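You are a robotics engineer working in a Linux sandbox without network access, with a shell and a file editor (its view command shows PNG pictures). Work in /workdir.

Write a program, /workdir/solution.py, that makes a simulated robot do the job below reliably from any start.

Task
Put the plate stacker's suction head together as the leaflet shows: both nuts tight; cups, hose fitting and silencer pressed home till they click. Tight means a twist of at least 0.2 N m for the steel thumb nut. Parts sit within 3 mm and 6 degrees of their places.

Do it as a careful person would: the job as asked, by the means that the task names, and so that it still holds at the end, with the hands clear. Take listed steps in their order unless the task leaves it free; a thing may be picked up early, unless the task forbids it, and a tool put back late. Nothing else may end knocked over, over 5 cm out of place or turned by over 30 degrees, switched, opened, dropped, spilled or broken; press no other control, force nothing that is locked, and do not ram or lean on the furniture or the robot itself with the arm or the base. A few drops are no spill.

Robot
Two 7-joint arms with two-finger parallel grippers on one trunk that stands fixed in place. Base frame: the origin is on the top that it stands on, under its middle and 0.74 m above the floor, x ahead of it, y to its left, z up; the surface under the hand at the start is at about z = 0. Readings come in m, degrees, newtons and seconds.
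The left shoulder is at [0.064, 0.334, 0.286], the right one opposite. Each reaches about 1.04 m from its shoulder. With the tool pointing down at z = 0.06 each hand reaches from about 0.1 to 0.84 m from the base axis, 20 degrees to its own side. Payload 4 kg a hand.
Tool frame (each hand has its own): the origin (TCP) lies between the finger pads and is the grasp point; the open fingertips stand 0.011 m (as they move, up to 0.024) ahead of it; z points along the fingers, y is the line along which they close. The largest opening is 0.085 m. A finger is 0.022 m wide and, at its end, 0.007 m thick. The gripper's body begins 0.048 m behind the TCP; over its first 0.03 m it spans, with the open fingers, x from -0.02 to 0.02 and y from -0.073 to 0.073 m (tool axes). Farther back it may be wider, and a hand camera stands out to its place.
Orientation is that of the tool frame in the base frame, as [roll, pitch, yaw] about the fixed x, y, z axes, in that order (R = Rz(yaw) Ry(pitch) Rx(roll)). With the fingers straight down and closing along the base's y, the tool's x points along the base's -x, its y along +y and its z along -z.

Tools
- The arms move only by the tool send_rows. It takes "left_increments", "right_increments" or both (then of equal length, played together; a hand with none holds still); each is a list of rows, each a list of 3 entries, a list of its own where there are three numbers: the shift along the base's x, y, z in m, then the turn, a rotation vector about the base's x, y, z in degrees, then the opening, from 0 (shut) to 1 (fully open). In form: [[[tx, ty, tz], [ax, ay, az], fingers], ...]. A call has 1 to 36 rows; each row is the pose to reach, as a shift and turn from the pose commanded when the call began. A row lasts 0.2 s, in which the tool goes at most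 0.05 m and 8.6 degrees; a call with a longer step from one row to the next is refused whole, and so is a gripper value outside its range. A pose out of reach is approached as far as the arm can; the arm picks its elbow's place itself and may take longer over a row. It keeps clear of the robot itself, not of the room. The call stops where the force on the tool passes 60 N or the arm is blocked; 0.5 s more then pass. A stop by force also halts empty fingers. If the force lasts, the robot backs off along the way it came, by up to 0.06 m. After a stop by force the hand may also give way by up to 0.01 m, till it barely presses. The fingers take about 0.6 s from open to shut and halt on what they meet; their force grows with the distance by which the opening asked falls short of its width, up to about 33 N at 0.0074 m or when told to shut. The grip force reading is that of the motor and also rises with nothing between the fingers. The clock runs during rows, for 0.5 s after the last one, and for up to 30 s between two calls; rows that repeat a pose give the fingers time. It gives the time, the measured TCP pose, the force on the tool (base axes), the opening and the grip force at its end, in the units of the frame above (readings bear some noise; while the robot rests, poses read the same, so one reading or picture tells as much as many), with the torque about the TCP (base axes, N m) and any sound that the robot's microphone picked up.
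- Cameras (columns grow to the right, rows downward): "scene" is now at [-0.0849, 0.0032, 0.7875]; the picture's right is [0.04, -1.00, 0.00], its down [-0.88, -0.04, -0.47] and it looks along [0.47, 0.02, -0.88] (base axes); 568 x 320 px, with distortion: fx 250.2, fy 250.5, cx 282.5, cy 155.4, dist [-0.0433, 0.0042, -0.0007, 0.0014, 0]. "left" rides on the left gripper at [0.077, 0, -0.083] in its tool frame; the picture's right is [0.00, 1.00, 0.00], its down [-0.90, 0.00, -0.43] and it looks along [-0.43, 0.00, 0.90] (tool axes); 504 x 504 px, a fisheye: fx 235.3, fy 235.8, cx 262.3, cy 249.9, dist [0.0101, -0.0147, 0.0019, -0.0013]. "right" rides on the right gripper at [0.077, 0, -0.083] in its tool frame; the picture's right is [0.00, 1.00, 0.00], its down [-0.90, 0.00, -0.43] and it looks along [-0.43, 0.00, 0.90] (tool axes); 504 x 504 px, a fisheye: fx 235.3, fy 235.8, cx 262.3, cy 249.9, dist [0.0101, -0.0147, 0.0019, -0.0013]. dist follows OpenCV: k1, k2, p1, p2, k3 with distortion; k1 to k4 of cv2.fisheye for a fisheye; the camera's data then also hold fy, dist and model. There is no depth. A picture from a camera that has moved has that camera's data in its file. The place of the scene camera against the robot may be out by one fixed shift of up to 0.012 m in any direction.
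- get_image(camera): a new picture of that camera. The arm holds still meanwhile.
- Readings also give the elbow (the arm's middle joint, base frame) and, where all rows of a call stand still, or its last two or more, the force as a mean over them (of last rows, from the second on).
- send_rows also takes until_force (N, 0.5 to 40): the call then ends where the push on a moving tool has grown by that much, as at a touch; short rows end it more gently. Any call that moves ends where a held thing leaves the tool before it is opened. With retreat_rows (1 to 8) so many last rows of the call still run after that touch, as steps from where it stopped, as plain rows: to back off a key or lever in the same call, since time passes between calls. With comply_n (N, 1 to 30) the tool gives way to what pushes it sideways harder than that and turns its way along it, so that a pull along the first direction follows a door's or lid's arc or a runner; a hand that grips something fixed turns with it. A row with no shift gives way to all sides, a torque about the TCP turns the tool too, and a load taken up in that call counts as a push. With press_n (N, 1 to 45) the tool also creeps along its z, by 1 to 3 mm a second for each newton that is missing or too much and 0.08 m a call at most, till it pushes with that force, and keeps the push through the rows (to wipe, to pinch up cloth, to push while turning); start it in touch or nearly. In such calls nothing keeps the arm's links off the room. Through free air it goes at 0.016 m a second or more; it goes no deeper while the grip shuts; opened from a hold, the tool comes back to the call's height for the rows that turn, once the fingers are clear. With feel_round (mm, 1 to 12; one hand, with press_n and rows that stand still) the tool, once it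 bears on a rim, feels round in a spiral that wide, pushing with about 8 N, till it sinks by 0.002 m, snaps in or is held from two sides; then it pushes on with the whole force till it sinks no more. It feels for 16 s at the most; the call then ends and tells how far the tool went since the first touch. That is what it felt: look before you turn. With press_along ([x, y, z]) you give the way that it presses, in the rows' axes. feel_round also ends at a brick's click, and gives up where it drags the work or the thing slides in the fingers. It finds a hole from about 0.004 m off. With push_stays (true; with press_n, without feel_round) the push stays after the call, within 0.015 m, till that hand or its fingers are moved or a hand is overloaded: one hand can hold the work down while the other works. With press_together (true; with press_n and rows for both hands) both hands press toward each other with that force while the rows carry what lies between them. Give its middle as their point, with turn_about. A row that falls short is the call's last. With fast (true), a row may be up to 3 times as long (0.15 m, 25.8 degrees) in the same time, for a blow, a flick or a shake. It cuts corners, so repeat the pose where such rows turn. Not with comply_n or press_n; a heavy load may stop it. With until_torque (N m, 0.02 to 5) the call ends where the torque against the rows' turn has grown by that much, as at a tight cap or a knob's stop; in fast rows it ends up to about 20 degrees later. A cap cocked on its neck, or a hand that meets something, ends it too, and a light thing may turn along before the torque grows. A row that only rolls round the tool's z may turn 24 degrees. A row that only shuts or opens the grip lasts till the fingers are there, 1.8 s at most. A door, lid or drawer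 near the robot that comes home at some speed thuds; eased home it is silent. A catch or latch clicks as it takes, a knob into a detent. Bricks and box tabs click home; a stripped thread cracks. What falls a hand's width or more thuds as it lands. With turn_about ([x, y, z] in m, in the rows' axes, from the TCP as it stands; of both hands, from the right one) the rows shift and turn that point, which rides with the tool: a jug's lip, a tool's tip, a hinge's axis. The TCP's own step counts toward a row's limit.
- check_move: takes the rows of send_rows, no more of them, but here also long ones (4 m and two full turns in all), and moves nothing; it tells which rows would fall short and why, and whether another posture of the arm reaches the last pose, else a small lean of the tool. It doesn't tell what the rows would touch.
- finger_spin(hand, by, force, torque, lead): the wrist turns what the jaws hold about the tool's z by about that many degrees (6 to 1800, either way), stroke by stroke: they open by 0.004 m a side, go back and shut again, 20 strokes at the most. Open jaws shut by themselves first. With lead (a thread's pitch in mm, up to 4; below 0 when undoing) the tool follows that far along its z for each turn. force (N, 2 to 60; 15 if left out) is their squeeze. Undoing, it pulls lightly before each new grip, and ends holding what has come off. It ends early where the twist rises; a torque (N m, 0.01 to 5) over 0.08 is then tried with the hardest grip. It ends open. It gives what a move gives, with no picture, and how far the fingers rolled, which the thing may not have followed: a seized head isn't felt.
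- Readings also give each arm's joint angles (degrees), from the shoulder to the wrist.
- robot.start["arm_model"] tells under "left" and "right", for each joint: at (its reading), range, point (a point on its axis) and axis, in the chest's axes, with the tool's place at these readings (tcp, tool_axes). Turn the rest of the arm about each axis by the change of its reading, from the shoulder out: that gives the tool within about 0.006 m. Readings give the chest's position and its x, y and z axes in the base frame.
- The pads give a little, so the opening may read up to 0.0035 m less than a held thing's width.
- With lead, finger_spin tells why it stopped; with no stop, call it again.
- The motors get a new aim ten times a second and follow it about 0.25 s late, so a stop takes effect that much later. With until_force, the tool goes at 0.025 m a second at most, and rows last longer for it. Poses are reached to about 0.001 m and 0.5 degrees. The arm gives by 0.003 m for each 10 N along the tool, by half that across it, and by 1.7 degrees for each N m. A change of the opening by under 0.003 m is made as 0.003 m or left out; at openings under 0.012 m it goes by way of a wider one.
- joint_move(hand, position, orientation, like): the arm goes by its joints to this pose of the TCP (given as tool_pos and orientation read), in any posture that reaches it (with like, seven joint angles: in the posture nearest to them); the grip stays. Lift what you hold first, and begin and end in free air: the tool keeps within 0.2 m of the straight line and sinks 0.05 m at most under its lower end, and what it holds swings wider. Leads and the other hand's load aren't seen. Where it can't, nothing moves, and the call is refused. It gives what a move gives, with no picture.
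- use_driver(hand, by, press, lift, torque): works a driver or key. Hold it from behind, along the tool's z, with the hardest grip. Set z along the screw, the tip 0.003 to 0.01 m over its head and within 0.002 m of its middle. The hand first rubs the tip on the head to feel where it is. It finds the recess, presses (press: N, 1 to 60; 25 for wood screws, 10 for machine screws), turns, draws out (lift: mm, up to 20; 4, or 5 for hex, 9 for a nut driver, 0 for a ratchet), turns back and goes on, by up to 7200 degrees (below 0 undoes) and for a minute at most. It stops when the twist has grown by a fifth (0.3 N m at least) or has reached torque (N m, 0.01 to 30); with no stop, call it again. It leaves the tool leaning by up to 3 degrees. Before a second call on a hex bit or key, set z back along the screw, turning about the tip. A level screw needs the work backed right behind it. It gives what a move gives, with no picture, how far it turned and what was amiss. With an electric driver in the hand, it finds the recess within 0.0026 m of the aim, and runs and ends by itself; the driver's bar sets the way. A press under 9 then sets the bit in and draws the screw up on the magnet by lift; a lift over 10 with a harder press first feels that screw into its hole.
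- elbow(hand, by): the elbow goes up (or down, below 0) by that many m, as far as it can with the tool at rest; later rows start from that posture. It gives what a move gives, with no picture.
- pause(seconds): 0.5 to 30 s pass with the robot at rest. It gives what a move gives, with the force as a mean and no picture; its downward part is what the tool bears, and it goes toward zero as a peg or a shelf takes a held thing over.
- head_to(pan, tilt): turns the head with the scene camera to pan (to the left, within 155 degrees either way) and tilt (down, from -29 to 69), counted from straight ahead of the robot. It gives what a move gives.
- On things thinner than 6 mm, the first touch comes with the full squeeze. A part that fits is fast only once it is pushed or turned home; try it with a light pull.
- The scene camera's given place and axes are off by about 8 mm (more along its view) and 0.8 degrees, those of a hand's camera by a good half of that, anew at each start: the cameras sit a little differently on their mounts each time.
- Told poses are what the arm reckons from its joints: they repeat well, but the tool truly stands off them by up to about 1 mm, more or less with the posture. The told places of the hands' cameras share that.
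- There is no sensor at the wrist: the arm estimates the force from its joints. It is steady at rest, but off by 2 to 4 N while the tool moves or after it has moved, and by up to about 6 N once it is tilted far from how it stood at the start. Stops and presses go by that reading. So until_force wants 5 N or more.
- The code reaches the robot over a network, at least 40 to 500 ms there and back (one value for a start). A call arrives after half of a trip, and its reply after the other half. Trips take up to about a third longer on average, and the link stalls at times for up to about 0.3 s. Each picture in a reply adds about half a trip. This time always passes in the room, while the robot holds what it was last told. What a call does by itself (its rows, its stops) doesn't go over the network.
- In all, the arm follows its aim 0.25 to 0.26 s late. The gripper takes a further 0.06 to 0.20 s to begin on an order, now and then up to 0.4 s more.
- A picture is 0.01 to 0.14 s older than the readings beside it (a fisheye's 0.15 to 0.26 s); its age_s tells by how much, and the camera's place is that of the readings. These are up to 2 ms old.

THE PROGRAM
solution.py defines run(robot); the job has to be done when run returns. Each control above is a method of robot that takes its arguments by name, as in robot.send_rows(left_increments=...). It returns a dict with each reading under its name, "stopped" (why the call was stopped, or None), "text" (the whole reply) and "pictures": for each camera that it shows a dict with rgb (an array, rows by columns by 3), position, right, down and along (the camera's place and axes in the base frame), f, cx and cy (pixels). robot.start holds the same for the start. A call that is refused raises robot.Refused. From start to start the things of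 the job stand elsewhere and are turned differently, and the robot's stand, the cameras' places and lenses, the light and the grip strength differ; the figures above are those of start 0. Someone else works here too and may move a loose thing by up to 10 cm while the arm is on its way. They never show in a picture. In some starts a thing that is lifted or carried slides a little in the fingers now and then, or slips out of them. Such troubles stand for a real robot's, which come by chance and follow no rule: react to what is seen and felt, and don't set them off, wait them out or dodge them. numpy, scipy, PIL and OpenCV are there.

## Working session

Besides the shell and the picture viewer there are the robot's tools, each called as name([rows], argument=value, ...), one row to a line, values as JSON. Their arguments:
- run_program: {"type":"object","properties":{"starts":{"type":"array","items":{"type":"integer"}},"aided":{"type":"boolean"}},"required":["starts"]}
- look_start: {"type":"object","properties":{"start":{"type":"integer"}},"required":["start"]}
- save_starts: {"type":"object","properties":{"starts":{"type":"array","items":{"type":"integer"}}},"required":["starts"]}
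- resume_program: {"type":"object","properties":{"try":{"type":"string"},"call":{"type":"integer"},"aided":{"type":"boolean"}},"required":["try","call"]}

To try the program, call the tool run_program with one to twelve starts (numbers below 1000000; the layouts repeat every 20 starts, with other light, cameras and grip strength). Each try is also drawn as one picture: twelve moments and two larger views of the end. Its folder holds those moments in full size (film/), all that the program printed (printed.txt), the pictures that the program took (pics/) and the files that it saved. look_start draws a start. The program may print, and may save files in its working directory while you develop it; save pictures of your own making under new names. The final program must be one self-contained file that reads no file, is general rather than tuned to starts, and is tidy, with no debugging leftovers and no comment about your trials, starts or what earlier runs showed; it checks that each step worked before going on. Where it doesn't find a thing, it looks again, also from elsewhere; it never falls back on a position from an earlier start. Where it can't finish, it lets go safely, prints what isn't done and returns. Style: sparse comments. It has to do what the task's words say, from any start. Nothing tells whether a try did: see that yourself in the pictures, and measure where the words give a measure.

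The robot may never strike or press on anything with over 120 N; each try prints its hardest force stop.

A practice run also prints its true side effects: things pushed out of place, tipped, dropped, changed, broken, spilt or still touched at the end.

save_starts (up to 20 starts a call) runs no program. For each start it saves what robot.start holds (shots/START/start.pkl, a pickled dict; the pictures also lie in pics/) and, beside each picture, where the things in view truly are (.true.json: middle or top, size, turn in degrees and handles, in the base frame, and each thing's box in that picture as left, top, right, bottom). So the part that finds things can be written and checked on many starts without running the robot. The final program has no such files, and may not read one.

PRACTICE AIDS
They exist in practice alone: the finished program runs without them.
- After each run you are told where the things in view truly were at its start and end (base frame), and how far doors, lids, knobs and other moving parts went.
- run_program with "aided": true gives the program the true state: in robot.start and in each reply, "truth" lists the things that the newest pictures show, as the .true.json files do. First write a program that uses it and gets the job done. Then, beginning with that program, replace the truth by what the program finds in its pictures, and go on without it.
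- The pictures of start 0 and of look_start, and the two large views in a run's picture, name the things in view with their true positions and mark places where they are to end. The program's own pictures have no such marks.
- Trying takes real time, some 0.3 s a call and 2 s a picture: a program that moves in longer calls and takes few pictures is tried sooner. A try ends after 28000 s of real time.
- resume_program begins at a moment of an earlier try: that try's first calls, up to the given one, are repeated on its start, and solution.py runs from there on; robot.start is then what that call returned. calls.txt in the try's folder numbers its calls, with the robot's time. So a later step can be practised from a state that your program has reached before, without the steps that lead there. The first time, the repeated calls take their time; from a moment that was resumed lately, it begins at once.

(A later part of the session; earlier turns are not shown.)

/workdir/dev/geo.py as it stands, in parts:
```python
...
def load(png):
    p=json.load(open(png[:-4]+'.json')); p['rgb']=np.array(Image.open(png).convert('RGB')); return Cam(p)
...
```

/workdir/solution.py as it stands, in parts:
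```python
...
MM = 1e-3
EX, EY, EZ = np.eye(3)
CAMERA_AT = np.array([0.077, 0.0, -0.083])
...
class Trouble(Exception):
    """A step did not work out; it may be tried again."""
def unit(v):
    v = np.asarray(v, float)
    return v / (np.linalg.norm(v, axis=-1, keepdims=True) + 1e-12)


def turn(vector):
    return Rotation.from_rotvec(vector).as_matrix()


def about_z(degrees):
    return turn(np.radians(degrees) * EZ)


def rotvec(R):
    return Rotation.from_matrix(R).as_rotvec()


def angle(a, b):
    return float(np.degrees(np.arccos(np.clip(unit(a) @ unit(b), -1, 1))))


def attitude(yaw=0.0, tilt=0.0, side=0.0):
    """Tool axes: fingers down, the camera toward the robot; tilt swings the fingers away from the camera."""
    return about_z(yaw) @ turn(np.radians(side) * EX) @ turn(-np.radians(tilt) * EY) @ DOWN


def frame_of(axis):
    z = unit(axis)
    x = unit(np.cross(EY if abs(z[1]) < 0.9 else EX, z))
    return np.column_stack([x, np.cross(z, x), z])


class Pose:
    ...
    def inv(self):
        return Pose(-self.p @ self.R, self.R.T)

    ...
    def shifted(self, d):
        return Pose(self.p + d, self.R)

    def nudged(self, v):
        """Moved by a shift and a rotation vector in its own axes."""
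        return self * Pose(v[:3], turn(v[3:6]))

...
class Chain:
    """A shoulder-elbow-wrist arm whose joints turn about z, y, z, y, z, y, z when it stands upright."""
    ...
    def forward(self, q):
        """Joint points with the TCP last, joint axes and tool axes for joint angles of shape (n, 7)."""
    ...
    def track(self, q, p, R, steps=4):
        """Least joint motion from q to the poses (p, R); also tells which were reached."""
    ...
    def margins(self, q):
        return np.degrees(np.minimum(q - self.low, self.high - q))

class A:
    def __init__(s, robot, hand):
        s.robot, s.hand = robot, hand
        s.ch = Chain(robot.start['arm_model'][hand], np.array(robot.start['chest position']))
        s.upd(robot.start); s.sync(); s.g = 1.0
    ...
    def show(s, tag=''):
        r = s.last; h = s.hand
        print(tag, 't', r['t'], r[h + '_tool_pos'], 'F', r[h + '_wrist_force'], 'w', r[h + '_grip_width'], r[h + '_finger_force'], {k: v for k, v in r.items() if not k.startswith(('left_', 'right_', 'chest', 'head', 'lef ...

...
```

```bash
cd /workdir; cat > src/c_shapes.py <<'EOF'


# ---------------------------------------------------------------- shapes of the robot and the station

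TABLE, STEEL, DARK, PLEATS, BRASS, BRONZE, BLUE, RED, OTHER = range(9)


class Shape:
    """A box, or a cylinder about its z axis when round. A pad widens it for collision checks."""

    def __init__(self, pose, half, skin=OTHER, round=False, pad=0.0):
        self.pose, self.half, self.skin, self.round, self.pad = pose, np.array(half, float), skin, round, pad

    def placed(self, pose):
        return Shape(pose * self.pose, self.half, self.skin, self.round, self.pad)

    def distance(self, points):
        d = np.abs(self.pose.local(points))
        if self.round:
            d = np.stack([np.hypot(d[..., 0], d[..., 1]), d[..., 2]], -1) - self.half[1:]
        else:
            d = d - self.half
        return np.linalg.norm(np.maximum(d, 0), axis=-1) + np.minimum(d.max(-1), 0) - self.pad

    def hit(self, origin, rays):
        """How far each ray runs before it meets the shape."""
        o, d = self.pose.local(origin), rays @ self.pose.R + 1e-12
        a, b = (-self.half - o) / d, (self.half - o) / d
        near, far = np.minimum(a, b).max(-1), np.maximum(a, b).min(-1)
        if self.round:
            k = d[..., 0] ** 2 + d[..., 1] ** 2
            mid = -(d[..., :2] @ o[:2]) / k
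            span = mid ** 2 - (o[:2] @ o[:2] - self.half[0] ** 2) / k
            root = np.sqrt(np.maximum(span, 0))
            near, far = np.maximum(near, mid - root), np.minimum(far, mid + root)
        return np.where((near < far) & (near > 0), near, np.inf)

    def surface(self, spacing):
        counts = np.ceil(2 * self.half / spacing).astype(int) + 1
        grid = np.stack(np.meshgrid(*[np.linspace(-1, 1, n) for n in counts]), -1).reshape(-1, 3)
        grid = grid[np.abs(grid).max(1) == 1]
        if self.round:
            grid[:, :2] /= np.maximum(np.hypot(grid[:, :1], grid[:, 1:2]), 1)
        return self.pose(grid * self.half)


def block(x, y, z, skin=OTHER, pad=0.0):
    """A box from its ranges in mm."""
    ranges = np.array([x, y, z]) * MM
    return Shape(Pose(ranges.mean(1)), np.ptp(ranges, axis=1) / 2, skin, pad=pad)


def rod(a, b, radius, skin=OTHER, pad=0.0):
    a, b = np.array(a, float), np.array(b, float)
    return Shape(Pose((a + b) / 2, frame_of(b - a)), [radius, radius, np.linalg.norm(b - a) / 2], skin, True, pad)


def clearance(shapes, points, radii=0.0, enough=0.03):
    """Least gap between the shapes and each set of spheres; points has the shape (sets, spheres, 3)."""
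    radii = np.broadcast_to(radii, points.shape[:-1])
    gaps = np.full(points.shape[:-1], enough)
    low, high = points.min((0, 1)), points.max((0, 1))
    for shape in shapes:
        reach = np.abs(shape.pose.R) @ shape.half + shape.pad + enough
        a, b = shape.pose.p - reach, shape.pose.p + reach
        if (a > high + radii.max()).any() or (b < low - radii.max()).any():
            continue
        near = (points[..., 2] - radii < b[2]) & (points[..., 1] + radii > a[1]) & (points[..., 1] - radii < b[1])
        gaps[near] = np.minimum(gaps[near], shape.distance(points[near]) - radii[near])
    return gaps.min(-1)


def fingertip(width):
    """How far the fingertips stand ahead of the TCP."""
    return np.sqrt(0.0575 ** 2 - (width / 2 - 0.0057) ** 2) - 0.033


def gripper_shapes(width):
    """The pads first, then the linkage and the palm, in tool axes."""
    h, tip = width / 2 / MM, fingertip(width) / MM
    swing = 0.8 * (1 - h / 42.5) - 0.13
    crank = (30.6 + 31.8 * np.cos(swing), -83 + 31.8 * np.sin(swing))
    pads = [block((-11, 11), (h, h + 7), (tip - 38, tip)), block((-9, 9), (h + 7, h + 12.5), (tip - 38, tip - 6))]
    links = [block((-14, 14), (h + 1, h + 16), (tip - 52, tip - 38))]
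    knee = (h + 25.5, tip - 50.5)
    for a, b, wide in (((13.2, -77), (h + 7.5, tip - 44), 19.5), (crank, knee, 18), ((h + 9, tip - 41), knee, 14)):
        a, b = np.array([0, *a]) * MM, np.array([0, *b]) * MM
        along = unit(b - a)
        pose = Pose((a + b) / 2, np.column_stack([EX, np.cross(along, EX), along]))
        links.append(Shape(pose, [wide * MM, 0.0065, np.linalg.norm(b - a) / 2 + 0.004]))
    half_turn = Pose(R=about_z(180))
    return (pads + [s.placed(half_turn) for s in pads],
            links + [s.placed(half_turn) for s in links] + [block((-20, 20), (-25, 25), (-100, -48))])


def gripper_spheres(width):
    pads, links = gripper_shapes(width)
    groups = [(s.surface(0.0056), 0.0) for s in pads] + [(s.surface(0.014), 0.002) for s in links]
    groups += [([(0, y, -0.082) for y in (-0.028, 0.028)], 0.022),
               ([(0, 0, z) for z in np.arange(-0.118, -0.31, -0.022)], 0.042),
               ([(0.084, 0, -0.1)], 0.028), ([(0.053, 0, -0.112)], 0.02),
               ([(0.056, y, -0.158) for y in (-0.03, 0, 0.03)], 0.027)]
    return np.vstack([g for g, _ in groups]), np.concatenate([np.full(len(g), r) for g, r in groups])


def limb_spheres(points):
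    """Spheres along the upper arm and the forearm, from joint points of shape (n, 8, 3)."""
    upper, fore = np.linspace(0.35, 1, 8)[:, None], np.linspace(0.1, 1, 9)[:, None]
    centres = [points[:, 1:2] * (1 - upper) + points[:, 3:4] * upper, points[:, 3:4] * (1 - fore) + points[:, 5:6] * fore]
    return np.concatenate(centres, 1), np.r_[np.full(8, 0.06), np.linspace(0.06, 0.05, 9)]


POST = [rod((0, 0, 0), (0, 0, 0.09), 0.055, pad=0.003), block((-130, 66), (-28, 28), (88, 107), pad=0.004),
        rod((0, 0, 0.1), (-0.11, 0, 0.8), 0.03, pad=0.01)]

# The station in its own frame: the origin is on the table under the middle of the manifold bar.
BAR_TOP = 0.052
PLATE_SEAT = 0.068
PLATE_TOP = 0.074
STUD_TOP = 0.0855
BORES = [(x, y) for x in (0.017, -0.017) for y in (0.036, -0.036)]
STUDS = [(0.0, 0.078), (0.0, -0.078)]
AIR_IN, EXHAUST = (0.0, 0.119), (0.0, -0.119)
STEM_RACK = [(0.004, 0.217 + 0.042 * k, 0.006) for k in range(4)]
TABLE_TOP = block((-360, 460), (-620, 620), (-100, 0), TABLE)
FIXTURES = [
    TABLE_TOP,
    block((-400, 480), (620, 2000), (-100, 10)),
    block((475, 600), (-2000, 2000), (-100, 1500)),
    block((-52, 52), (-150, 150), (0, 8), BLUE),
    block((-32, 32), (-135, 135), (8, 52), STEEL),
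    block((-64, 24), (196, 364), (0, 32), STEEL), block((-64, 24), (184, 376), (0, 4), STEEL),
    block((-64, 24), (-364, -196), (0, 20), STEEL), block((-64, 24), (-376, -184), (0, 4), STEEL),
    block((68, 132), (200, 208), (0, 12), STEEL), block((68, 132), (312, 320), (0, 12), STEEL),
    block((-32, -14), (99, 135), (51, 52.1)), block((-32, -14), (-135, -99), (51, 52.1)),
    *[block((-44, 44), (y - 14, y + 14), (8, 38), BLUE) for y in (-99, 99)],
    *[rod((-0.049, y, 0.023), (0.049, y, 0.023), 0.005, STEEL) for y in (-0.099, 0.099)],
    *[rod((x, y, BAR_TOP), (x, y, top), r, STEEL) for x, y in STUDS for top, r in ((PLATE_SEAT, 0.008), (STUD_TOP, 0.004))],
]


def leaflet_shapes(pose, spare=0.0):
    """The leaflet and the stand behind it; pose is the middle of its lower edge."""
    face = pose * Pose(R=turn(np.radians(30) * EY))
    half = 210 + spare / MM
    return [block((0, 150), (-half, half), (0, 300), pad=0.006 + spare).placed(face)]
EOF
cat > src/d_camera.py <<'EOF'


# ---------------------------------------------------------------- pictures

def camera_pose(picture):
    u, _, vt = np.linalg.svd(np.column_stack([picture['right'], picture['down'], picture['along']]))
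    return Pose(picture['position'], u @ vt)


def sample(image, uv):
    flat = np.asarray(uv, np.float32).reshape(-1, 2)
    grid = np.zeros((len(flat) // 1024 * 1024 + 1024, 2), np.float32)
    grid[:len(flat)] = flat
    values = cv2.remap(image, grid.reshape(-1, 1024, 2), None, cv2.INTER_LINEAR)
    return values.reshape((-1,) + image.shape[2:])[:len(flat)].reshape(np.shape(uv)[:-1] + image.shape[2:])


class View:
    """A picture with the pose of its camera; for a hand's camera also the tool's pose and opening."""

    def __init__(self, picture, cam, tool=None, width=0.0, robot=()):
        self.cam, self.tool, self.width, self.robot = cam, tool, width, list(robot)
        self.rgb = cv2.GaussianBlur(np.asarray(picture['rgb'], np.float32), (0, 0), 0.6)
        self.f = np.array([picture['f'], picture.get('fy', picture['f'])])
        self.centre = np.array([picture['cx'], picture['cy']])
        self.k = np.array(picture.get('dist', np.zeros(5)), float)
        self.fisheye = picture.get('model') == 'fisheye'

    def bend(self, theta):
        t, k = theta ** 2, self.k
        return 1 + t * (k[0] + t * (k[1] + t * (k[2] + t * k[3])))

    def project(self, points, cam=None):
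        q = (cam or self.cam).local(points)
        if self.fisheye:
            r = np.hypot(q[..., :1], q[..., 1:2]) + 1e-12
            theta = np.minimum(np.arctan2(r, q[..., 2:]), 1.5)
            return q[..., :2] / r * theta * self.bend(theta) * self.f + self.centre
        xy = np.clip(q[..., :2] / np.maximum(q[..., 2:], 1e-3), -2, 2)
        r2 = (xy ** 2).sum(-1, keepdims=True)
        return xy * (1 + r2 * (self.k[0] + r2 * self.k[1])) * self.f + self.centre

    def rays(self, uv):
        xy = (np.asarray(uv, float) - self.centre) / self.f
        r = theta = np.linalg.norm(xy, axis=-1, keepdims=True) + 1e-12
        for _ in range(4):
            theta = r / self.bend(theta)
        return np.concatenate([xy / r * np.sin(theta), np.cos(theta)], -1) @ self.cam.R.T

    def inside(self, uv, margin=6):
        size = np.array(self.rgb.shape[1::-1])
        framed = ((uv > margin) & (uv < size - margin)).all(-1)
        return framed & (np.linalg.norm(uv - self.centre, axis=-1) < 250 - margin) if self.fisheye else framed

    def in_sight(self, points, shapes, slack=0.0015):
        """Which points show in the picture with neither the robot nor one of the shapes before them."""
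        away = points - self.cam.p
        far = np.linalg.norm(away, axis=-1)
        seen = self.inside(self.project(points))
        for shape in self.robot + list(shapes):
            seen &= shape.hit(self.cam.p, away / far[..., None]) > far - slack
        return seen

    def normals(self, points, tangents):
        uv = self.project(points)
        along = unit(self.project(points + 1e-4 * tangents) - uv)
        return uv, along[:, ::-1] * (1, -1)

    def steps(self, uv, normal, offsets):
        """Colour change per pixel across a line, at offsets along its normal."""
        along = normal[:, ::-1] * (-1, 1)
        at = uv[:, None] + offsets[:, None] * normal[:, None]
        change = sum(sample(self.rgb, at + 0.6 * normal[:, None] + s * along[:, None])
                     - sample(self.rgb, at - 0.6 * normal[:, None] + s * along[:, None]) for s in (-0.8, 0, 0.8))
        return np.linalg.norm(change, axis=-1) / 3.6

    def edges(self, points, tangents, reach):
        """The picture's edge next to each point of an outline: its pixel, its normal and whether there is one."""
        uv, normal = self.normals(points, tangents)
        offsets = np.arange(-reach - 0.5, reach + 0.6, 0.25)
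        g = self.steps(uv, normal, offsets)
        peak = (g[:, 1:-1] >= g[:, :-2]) & (g[:, 1:-1] > g[:, 2:])
        worth = peak * np.sqrt(g[:, 1:-1]) * np.exp(-0.7 * (offsets[1:-1] / reach) ** 2)
        i, k = np.arange(len(g)), worth.argmax(1) + 1
        a, b, c = g[i, k - 1], g[i, k], g[i, k + 1]
        offset = offsets[k] + 0.125 * np.clip((a - c) / (a - 2 * b + c - 1e-9), -1, 1)
        return uv + offset[:, None] * normal, normal, (worth.max(1) > 0) & (b > 4)


def circle(centre, radius, n):
    a = (np.arange(n) + 0.5) * 2 * np.pi / n
    return np.c_[radius * np.cos(a), radius * np.sin(a), 0 * a] + centre, np.c_[-np.sin(a), np.cos(a), 0 * a]


def stroke(a, b, n):
    a, b = np.array(a, float), np.array(b, float)
    return a + (np.arange(n)[:, None] + 0.5) / n * (b - a), np.tile(unit(b - a), (n, 1))


def rectangle(hx, hy, z, spacing=0.008):
    corners = np.array([(-hx, -hy, z), (hx, -hy, z), (hx, hy, z), (-hx, hy, z)])
    return [stroke(a, b, int(np.linalg.norm(b - a) / spacing)) for a, b in zip(corners, np.roll(corners, -1, 0))]


def joined(curves):
    return np.vstack([c[0] for c in curves]), np.vstack([c[1] for c in curves])


def bar_outline(bores=True):
    curves = rectangle(0.03175, 0.135, BAR_TOP) + rectangle(0.052, 0.15, 0.0078, 0.012)
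    curves += [circle((x, y, BAR_TOP), 0.00525, 16) for x, y in (AIR_IN, EXHAUST)]
    if bores:
        curves += [circle((0, 0, BAR_TOP), 0.0114, 28)] + [circle((x, y, BAR_TOP), 0.00837, 20) for x, y in BORES]
    return joined(curves)


def fit_edges(views, place, outlines, start, spread, reaches=(3, 2, 1.5), prior=None):
    """Fits parameters so that the outlines fall on the pictures' edges.

    place(v, i) gives the outline's pose and the camera's pose for view i, outlines(v, i) its visible points and
    tangents. spread holds the parameters' standard deviations about prior. Returns them and the share that fits.
    """
    v, spread = np.array(start, float), np.array(spread, float)
    prior = v.copy() if prior is None else prior
    share = 0.0
    for reach in reaches:
        matches, total = [], 0
        for i, view in enumerate(views):
            pose, cam = place(v, i)
            points, tangents = outlines(v, i)
            if len(points):
                seen = view.cam * cam.inv() * pose
                uv, normal, found = view.edges(seen(points), tangents @ seen.R.T, reach)
                matches.append((i, points[found], uv[found], normal[found]))
                total += len(points)
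        if sum(len(m[1]) for m in matches) < 8:
            return v, 0.0

        def misses(u):
            gaps = []
            for i, points, uv, normal in matches:
                pose, cam = place(u, i)
                gaps.append(((views[i].project(pose(points), cam) - uv) * normal).sum(1))
            return np.concatenate(gaps)

        scale = max(0.35, reach / 4)
        for _ in range(3):
            r = misses(v)
            J = np.column_stack([(misses(v + 1e-6 * e) - r) / 1e-6 for e in np.eye(len(v))])
            weight = 1 / (1 + (r / scale) ** 2) / 0.7 ** 2
            v = v - np.linalg.solve((J.T * weight) @ J + np.diag(spread ** -2), (J.T * weight) @ r + (v - prior) / spread ** 2)
        share = (np.abs(misses(v)) < 0.8).sum() / total
    return v, share
EOF
cat > src/f_arm.py <<'EOF'


# ---------------------------------------------------------------- one arm

class Arm:
    """Poses are in the frame of the measured station; bias leads from the arm's own readings to it."""

    def __init__(self, robot, side):
        self.robot, self.side = robot, side
        self.chain = Chain(robot.start['arm_model'][side], np.array(robot.start['chest position']))
        self.bias = np.zeros(3)
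        self.read(robot.start)
        self.aim, self.grip = self.told, 1.0
        self.mount = Pose(CAMERA_AT, (self.told.inv() * camera_pose(robot.start['pictures'][side])).R)
        self.load, self.parked = [], False

    def read(self, reply):
        def of(name):
            return reply[f'{self.side}_{name}']
        self.reply = reply
        self.told = Pose(of('tool_pos'), Rotation.from_euler('xyz', of('orientation'), degrees=True).as_matrix())
        self.q = np.radians(of('joint angles'))
        self.width, self.force = of('grip_width'), np.array(of('wrist_force'))

    @property
    def pose(self):
        return self.told.shifted(self.bias)

    @property
    def goal(self):
        return self.aim.shifted(self.bias)

    def call(self, control, aim, **arguments):
        try:
            reply = getattr(self.robot, control)(**arguments)
        except self.robot.Refused as refusal:
            raise Trouble(f'{control} was refused: {refusal}') from None
        self.read(reply)
        self.parked = False
        astray = aim is None or reply['stopped'] or any('out of reach' in key for key in reply)
        self.aim = self.told if astray else aim
        return reply

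    def rows(self, goal, step):
        shift, twist = goal.p - self.goal.p, np.degrees(rotvec(goal.R @ self.aim.R.T))
        n = int(np.clip(np.ceil(max(np.linalg.norm(shift) / step, np.linalg.norm(twist) / 6)), 1, 30))
        return [[(shift * k / n).tolist(), (twist * k / n).tolist(), self.grip] for k in range(1, n + 1)]

    def line(self, goal, step=0.025, hold=0, **options):
        rows = self.rows(goal, step)
        aim = None if 'press_n' in options else goal.shifted(-self.bias)
        return self.call('send_rows', aim, **{f'{self.side}_increments': rows + rows[-1:] * hold}, **options)

    def set_width(self, width):
        self.grip = float(np.clip(width / 0.085, 0, 1))
        return self.line(self.goal)

    def swing(self, q):
        pose = self.chain.pose(q)
        orientation = Rotation.from_matrix(pose.R).as_euler('xyz', degrees=True)
        return self.call('joint_move', pose, hand=self.side, position=pose.p.tolist(), orientation=orientation.tolist(),
                         like=np.degrees(q).tolist())

    def column(self):
        return rod(self.chain.foot * (1, 1, 0), self.chain.foot + 0.175 * EZ, 0.047, pad=0.004)

    def shapes(self):
        points = self.chain.forward(self.q[None])[0][0]
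        return [self.column(), rod(points[1], points[3], 0.058), rod(points[3], points[5], 0.055),
                rod(points[5], self.pose((0, 0, -0.1)), 0.048), block((-40, 100), (-75, 75), (-170, 24)).placed(self.pose)]

    def spheres(self, width=None):
        points, radii = gripper_spheres(self.width if width is None else width)
        extra = np.vstack([np.zeros((0, 3))] + [s.surface(0.012) for s in self.load])
        return np.vstack([points, extra]), np.r_[radii, np.zeros(len(extra))]
EOF
cat > src/g_cell.py <<'EOF'


# ---------------------------------------------------------------- moving about the station

SWIVELS = (0, 25, -25, 50, -50, 75, -75)


def stack(poses):
    return np.array([pose.p for pose in poses]), np.array([pose.R for pose in poses])


def spread_out(points, p, R):
    return points @ R.transpose(0, 2, 1) + p[:, None]


class Cell:
    """Both arms, what stands around them, and moves that keep clear of it."""

    def __init__(self, robot):
        self.robot = robot
        self.arms = [Arm(robot, 'left'), Arm(robot, 'right')]
        self.station = None
        self.fixtures = POST + [block((-2000, 2000), (-2000, 2000), (-100, 120))]
        self.leaflet = []
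        self.parts = []

    def other(self, arm):
        return self.arms[arm is self.arms[0]]

    def scenery(self, but=()):
        return self.fixtures + self.leaflet + [s for part in self.parts if part not in but for s in part.shapes()]

    def obstacles(self, arm, but=()):
        rival = self.other(arm)
        return self.scenery(but) + (rival.shapes() if rival.parked else [rival.column()])

    def limb_gap(self, arm, q, shapes):
        points = arm.chain.forward(q)[0]
        return clearance(shapes, *limb_spheres(points), enough=0.06)

    def postures(self, arm, poses, rises, near=None):
        """For each pose the best joint angles at the last of the rises above it, and their cost."""
        chain, (p, R) = arm.chain, stack(poses)
        q, good = chain.postures(p, R, SWIVELS)
        n = q.shape[1]
        q, good, p, R = q.reshape(-1, 7), good.ravel(), np.repeat(p, n, 0), np.repeat(R, n, 0)
        cost = np.where(good, 0.5 * np.abs(q[:, 2]) + 0.15 * np.abs(q[:, 4]) + 0.3 * (q[:, 5] < 0), np.inf)
        shapes = self.fixtures + self.leaflet + [self.other(arm).column()]
        for rise in (0, *rises):
            i = np.flatnonzero(np.isfinite(cost) & (chain.margins(q).min(1) > 0))
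            if not len(i):
                return q[::n], np.full(len(poses), np.inf)
            q[i], reached = chain.track(q[i], p[i] + rise * EZ, R[i])
            margin, gap = chain.margins(q[i]), self.limb_gap(arm, q[i], shapes)
            penalty = (np.maximum(1 - margin / (25, 15, 25, 10, 25, 15, 25), 0) ** 2).sum(1) + (0.06 - gap) * 10
            good = reached & (margin > (6, 6, 6, 1.5, 6, 4, 6)).all(1) & (gap > 0.01)
            cost, before = np.full(len(q), np.inf), cost
            cost[i] = np.where(good, before[i] + penalty / (1 + len(rises)), np.inf)
        cost += 0.12 * np.abs(q - (arm.q if near is None else near)).max(1)
        best = cost.reshape(-1, n).argmin(1) + n * np.arange(len(poses))
        return q[best], cost[best]

    def route_gaps(self, arm, route):
        q = np.vstack([np.linspace(a, b, int(np.abs(b - a).max() / 0.05) + 2) for a, b in zip(route, route[1:])])
        points, _, R = arm.chain.forward(q)
        shapes = self.scenery() + self.other(arm).shapes()
        local, radii = arm.spheres()
        hand = clearance(shapes + [arm.column()], spread_out(local, points[:, -1], R), radii)
        return np.minimum(hand, self.limb_gap(arm, q, shapes))

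    def routes(self, arm, goal):
        def raised(q, rise):
            pose = arm.chain.pose(q)
            higher = arm.chain.track(q[None], pose.p[None] + rise * EZ, pose.R[None], 6)[0][0]
            return np.clip(higher, arm.chain.low + 0.02, arm.chain.high - 0.02)

        def tucked(q):
            return np.r_[q[0], np.radians([-5, 0, 95, 0, 90]), q[6]]

        yield [goal]
        for a, b in ((0.05, 0), (0, 0.05), (0.05, 0.05), (0.12, 0.05), (0.05, 0.12), (0.12, 0.12), (0.22, 0.22)):
            yield [raised(arm.q, a)] * bool(a) + [raised(goal, b)] * bool(b) + [goal]
        for rise in (0.08, 0.16):
            start, end = raised(arm.q, rise), raised(goal, rise)
            for middle in ([tucked((start + end) / 2)], [tucked(start), tucked(end)]):
                yield [start, *middle, end, goal]

    def travel(self, arm, goal):
        """Goes by the joints to a posture in free air, after the other arm has made way."""
        if not self.other(arm).parked:
            self.park(self.other(arm))
        self.follow(arm, goal)

    def follow(self, arm, goal):
        for route in self.routes(arm, goal):
            gaps = self.route_gaps(arm, [arm.q] + route)
            if gaps.min() >= min(0.02, gaps[0] - 0.002, gaps[-1] - 0.002):
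                break
        else:
            raise Trouble(f'no clear way for the {arm.side} arm')
        for a, b in zip([arm.q] + route, route):
            legs = int(np.abs(b - a)[:6].max() / np.radians(65)) + 1
            for q in np.linspace(a, b, legs + 1)[1:]:
                if arm.swing(q)['stopped']:
                    raise Trouble(arm.reply['stopped'])

    def park(self, arm):
        side = np.sign(arm.chain.foot[1]) * arm.chain.signs[0]
        self.follow(arm, np.r_[np.radians([85 * side, 0, 0, 100, 0, 80]), np.clip(arm.q[6], -2.6, 2.6)])
        arm.parked = True

    def look(self, arm):
        """A picture from the arm's camera at rest."""
        picture = self.robot.get_image(camera=arm.side)['pictures'][arm.side]
        own = [s.placed(arm.pose) for s in sum(gripper_shapes(arm.width), [])]
        body = own + [arm.column()] + self.other(arm).shapes()
        return View(picture, arm.pose * arm.mount, arm.pose, arm.width, body)

    def vantage(self, arm, point, distance, avoid=()):
        """A posture from which the camera sees the point well, from another side than the places to avoid."""
        poses, costs = [], []
        for yaw, tilt, aside in itertools.product(range(0, 360, 30), (-25, -10, 5, 20), (0.0, 0.35)):
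            R = attitude(yaw, tilt)
            ray = R @ turn(aside * EY) @ arm.mount.axis
            poses.append(Pose(point - distance * ray - R @ arm.mount.p, R))
            same = sum(max(0.0, 1 - angle(ray, point - place) / 30) for place in avoid)
            costs.append((angle(ray, -EZ) / 40) ** 2 + 0.3 * aside + abs(tilt) / 150 + 2 * same)
        p, R = stack(poses)
        shapes = self.obstacles(arm) + [arm.column()]
        local, radii = arm.spheres(0.085)
        free = clearance(shapes, spread_out(local, p, R), radii) > 0.02
        back = unit(p + R @ arm.mount.p - point)
        blocked = sum(np.any([s.hit(point + 0.02 * d + 0.012 * EZ, back) < distance for s in self.fixtures + shapes[-6:]], 0)
                      for d in (EX, -EX, EY, -EY))
        q, cost = self.postures(arm, poses, ())
        cost = np.where(free, cost + costs + 0.4 * blocked, np.inf)
        return q[cost.argmin()], cost.min()

    def look_at(self, point, distance, avoid=()):
        options = [(*self.vantage(arm, point, distance, avoid), arm) for arm in self.arms if not arm.load]
        q, cost, arm = min(options, key=lambda option: option[1] + 0.5 * option[2].parked)
        if not np.isfinite(cost):
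            raise Trouble('no place to look from')
        self.travel(arm, q)
        if arm.width < 0.08:
            arm.set_width(0.085)
        return self.look(arm)

    def find_station(self):
        """Finds the blue fixture plate roughly with the scene camera."""
        self.park(self.arms[1])
        self.park(self.arms[0])
        for pan in (None, 0, 35, -35):
            if pan is not None:
                self.robot.head_to(pan=pan, tilt=62)
            picture = self.robot.get_image(camera='scene')['pictures']['scene']
            pose = rough_station(View(picture, camera_pose(picture)))
            if pose:
                return self.set_station(pose)
        raise Trouble('the fixture was not found')

    def set_station(self, pose):
        self.station = pose
        self.fixtures = POST + [s.placed(pose) for s in FIXTURES]
        self.leaflet = leaflet_shapes(pose * Pose((0.24, 0, 0)), spare=0.04)

    def calibrate(self, arm, first):
        """Measures from turned views of the bar how the camera sits on the hand, and where the bar is for this arm."""
        views = []
        side = np.sign(arm.chain.foot[1])
        for yaw, y, z, tilt in ((0, 0.0, 0.13, 0), (90, 0.0, 0.15, 0), (180, 0.0, 0.13, 0), (150, 0.02, 0.17, -15)):
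            poses = [self.station * Pose((0, y * side + dy, z), attitude(yaw * s, tilt)) for s in (1, -1) for dy in (0, -0.05 * side)]
            q, cost = self.postures(arm, poses, ())
            if np.isfinite(cost.min()):
                self.travel(arm, q[(cost + (0, 0.5, 0, 0.5)).argmin()])
                arm.set_width(0.085)
                views.append(self.look(arm))
        if len(views) < 3:
            raise Trouble('the bar is out of reach')
        mount, bar, share = fit_mount(views, arm.mount, self.station)
        if share < 0.6:
            raise Trouble('the bar does not show as expected')
        arm.mount = mount
        if first:
            self.set_station(Pose(bar.p * (1, 1, 0), bar.R))
        arm.bias = arm.bias + self.station.p - bar.p
        return views
EOF
cat > src/e1_station.py <<'EOF'


# ---------------------------------------------------------------- finding the station

def rough_station(view):
    """Matches the blue plate, the grey bar on it and the table around it in a top view of the scene picture."""
    cell = 0.004
    x, y = np.meshgrid(np.arange(-0.1, 0.8, cell), np.arange(-0.8, 0.8, cell), indexing='ij')
    layers = []
    for z in (0.008, BAR_TOP):
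        rgb = sample(view.rgb, view.project(np.stack([x, y, np.full_like(x, z)], -1))) + 8
        layers.append(np.log(rgb[..., 2] / rgb[..., 0]))
    table = np.median(layers[0][(np.abs(x - 0.25) < 0.2) & (np.abs(y) < 0.35)])
    low, high = (layer - table for layer in layers)
    blue, plain, grey = low > 0.8, np.abs(low) < 0.12, (high > 0.15) & (high < 0.7)
    u, v = np.meshgrid(np.arange(-50, 51) * cell, np.arange(-50, 51) * cell, indexing='ij')
    best, found = 1.6, None
    for yaw in range(-30, 31, 2):
        a, b, _ = np.moveaxis(np.stack([u, v, 0 * u], -1) @ about_z(yaw), -1, 0)
        zones = ((blue, (a > -0.052) & (a < -0.032) & (np.abs(b) < 0.15)),
                 (grey, (np.abs(a) < 0.03) & (np.abs(b) < 0.135)),
                 (plain, ((a > -0.075) & (a < -0.056) & (np.abs(b) < 0.15))
                  | ((np.abs(a + 0.01) < 0.05) & (np.abs(np.abs(b) - 0.165) < 0.012))))
        shares = [cv2.filter2D(mask.astype(np.float32), -1, np.float32(zone / zone.sum())) for mask, zone in zones]
        score = np.where(shares[0] > 0.4, sum(shares), 0)
        i = np.unravel_index(score.argmax(), score.shape)
        if score[i] > best:
            best, found = score[i], Pose((x[i], y[i], 0), about_z(yaw))
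    return found


def match_outline(view, pose, outline, shifts, yaws):
    """The pose, among shifted and turned ones, whose outline lies on the strongest edges."""
    points, tangents = outline
    best, found = -1.0, pose
    for yaw in yaws:
        turned = Pose(pose.p, about_z(yaw) @ pose.R)
        world = turned(points)
        _, normal = view.normals(world, tangents @ turned.R.T)
        uv = view.project(world + shifts[:, None])
        change = np.linalg.norm(sample(view.rgb, uv + 1.5 * normal) - sample(view.rgb, uv - 1.5 * normal), axis=-1)
        score = (np.minimum(change, 50) * view.inside(uv)).mean(1)
        if score.max() > best:
            best, found = score.max(), turned.shifted(shifts[score.argmax()])
    return found


def grid(reach, step, heights=(0.0,)):
    side = np.arange(-reach, reach + step / 2, step)
    return np.array(list(itertools.product(side, side, heights)))


def station_edges(view, pose, outline, shapes=()):
    points, tangents = outline
    seen = view.in_sight(pose(points), [s.placed(pose) for s in FIXTURES] + list(shapes))
    return points[seen], tangents[seen]


def fit_mount(views, mount, station):
    """The camera's pose on the hand and the bar's pose that agree best with all views."""
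    outline = bar_outline()
    bar = match_outline(views[0], station, outline, grid(0.032, 0.0016), np.arange(-4, 4.1, 1))
    loose = []
    for view in views:
        rough = match_outline(view, bar, outline, grid(0.015, 0.0015, (-0.006, -0.002, 0.002, 0.006)), (-1, 0, 1))
        visible = station_edges(view, rough, outline)
        v, _ = fit_edges([view], lambda v, i: (rough.nudged(v), view.cam), lambda v, i: visible, np.zeros(6),
                         [0.01] * 3 + [0.02] * 3, (4, 3, 2))
        loose.append(rough.nudged(v))

    def place(v, i):
        return Pose(bar.p + v[6:9], turn(v[9] * EZ) @ bar.R), views[i].tool.shifted(v[10 + 3 * i:13 + 3 * i]) * mount.nudged(v)

    def disagreement(v):
        corners = np.array([(x, y, BAR_TOP) for x in (-0.03, 0.03) for y in (-0.1, 0.1)])
        gaps = [cam.local(pose(corners)) - view.cam.local(seen(corners))
                for (pose, cam), view, seen in zip((place(v, i) for i in range(len(views))), views, loose)]
        return np.r_[np.ravel(gaps) / 0.0005, (v - prior) / spread]

    spread = np.array([0.006] * 3 + [0.012] * 3 + [0.02, 0.02, 0.0007, 0.1] + [0.0002] * 3 * len(views))
    prior = np.zeros(len(spread))
    prior[8] = -bar.p[2]
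    v = least_squares(disagreement, prior, x_scale=spread, loss='soft_l1').x
    visible = [station_edges(view, seen, outline) for view, seen in zip(views, loose)]
    v, share = fit_edges(views, place, lambda v, i: visible[i], v, spread, (2.5, 1.5, 1.5), prior)
    return mount.nudged(v), place(v, 0)[0], share
EOF
cat > dev/survey_main.py <<'EOF'

def run(robot):
    import pickle, time
    c = Cell(robot); keep = []
    get = robot.get_image
    def spy(camera):
        r = get(camera=camera); keep.append(dict(camera=camera, picture=r['pictures'][camera], truth=r.get('truth'))); return r
    class Proxy:
        def __getattr__(s, k): return spy if k == 'get_image' else getattr(robot, k)
    c.robot = Proxy()
    def note(view, arm, tag):
        k = keep[-1] if tag != 'cal' else None
        return dict(tool=(view.tool.p, view.tool.R), cam=(view.cam.p, view.cam.R), width=view.width, robot=[(s.pose.p, s.pose.R, s.half, s.round) for s in view.robot], tag=tag)
    c.find_station(); print('rough', c.station.p, rotvec(c.station.R)[2], time.process_time())
    out = []
    for i, arm in enumerate(c.arms):
        n = len(keep); old = arm.mount
        views = c.calibrate(arm, i == 0)
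        d = old.inv() * arm.mount
        print(arm.side, 'mount', (d.p * 1e3).round(2), np.degrees(rotvec(d.R)).round(2), 'bar', c.station.p.round(4), round(np.degrees(rotvec(c.station.R)[2]), 2), 'bias', (arm.bias * 1e3).round(2), 't', arm.reply['t'], round(time.process_time()))
        for v, k in zip(views, keep[n:]):
            v.tool = v.tool.shifted(arm.bias); v.cam = v.tool * arm.mount; out.append({**k, **note(v, arm, 'cal')})
    for x, y in ((0.15, -0.14), (0.15, -0.42), (-0.15, -0.42), (-0.15, -0.14), (-0.15, 0.14), (-0.15, 0.42), (0.15, 0.42), (0.15, 0.14)):
        try:
            v = c.look_at(c.station((x, y, 0)), 0.27); out.append({**keep[-1], **note(v, None, 'survey')})
        except Trouble as e: print('T', x, y, e)
    print('t', max(a.reply['t'] for a in c.arms), time.process_time())
    pickle.dump(dict(station=(c.station.p, c.station.R), views=out, truth0=robot.start.get('truth')), open('survey.pkl', 'wb'))
EOF
cat src/*.py dev/survey_main.py > solution.py
cat > dev/t_rough.py <<'EOF'
import sys,pickle,json,time; sys.path.insert(0,'.')
from solution import *
for s in range(20):
    st=pickle.load(open(f'shots/{s}/start.pkl','rb')); p=st['pictures']['scene']
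    kp=[t for t in json.load(open(f'shots/{s}/pics/000_scene.true.json'))['things'] if t['name']=='keeper plate'][0]['centre']
    t=time.time(); r=rough_station(View(p,camera_pose(p)))
    print(s,None if r is None else (((r.p-[kp[0]-.1,kp[1]-.26,0])*1e3).round().tolist()[:2],round(np.degrees(rotvec(r.R)[2]))),end='; ')
print(time.time()-t)
EOF
python3 dev/t_rough.py
```

```text
0 ([2.0, 4.0], 0); 1 ([10.0, -8.0], 0); 2 ([14.0, 4.0], 0); 3 ([6.0, 4.0], 0); 4 ([-2.0, 0.0], 0); 5 ([26.0, 0.0], 0); 6 ([28.0, 30.0], 0); 7 ([-2.0, 4.0], 0); 8 ([0.0, -2.0], 0); 9 ([2.0, 2.0], 0); 10 ([-4.0, -2.0], 0); 11 ([-4.0, -10.0], 0); 12 ([6.0, 24.0], 0); 13 ([-2.0, 0.0], 0); 14 ([18.0, 4.0], 0); 15 ([12.0, 2.0], 0); 16 ([2.0, -8.0], 0); 17 ([0.0, 2.0], 0); 18 ([8.0, -6.0], 0); 19 ([2.0, 16.0], 0); 0.5559396743774414
```

```bash
cd /workdir; ls; ls src dev runs; wc -l src/*.py dev/*.py
```

```text
dev
pics
runs
shots
solution.py
src
start0
dev:
base.py
fit1.py
fit2.py
fit3.py
fit4.py
geo.py
he0_left.npy
he0_right.npy
mont.py
plane.py
side.py
simple.py
survey_main.py
t_rough.py

runs:
002_start0
003_start0
004_start0
005_start0
006_start0

src:
a_geometry.py
b_kinematics.py
c_shapes.py
d_camera.py
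e1_station.py
f_arm.py
g_cell.py
   76 src/a_geometry.py
   82 src/b_kinematics.py
  146 src/c_shapes.py
  153 src/d_camera.py
   86 src/e1_station.py
   75 src/f_arm.py
  187 src/g_cell.py
   27 dev/base.py
   62 dev/fit1.py
   14 dev/fit2.py
   16 dev/fit3.py
   18 dev/fit4.py
   48 dev/geo.py
   15 dev/mont.py
   20 dev/plane.py
   23 dev/side.py
   38 dev/simple.py
   28 dev/survey_main.py
    8 dev/t_rough.py
 1122 total
```

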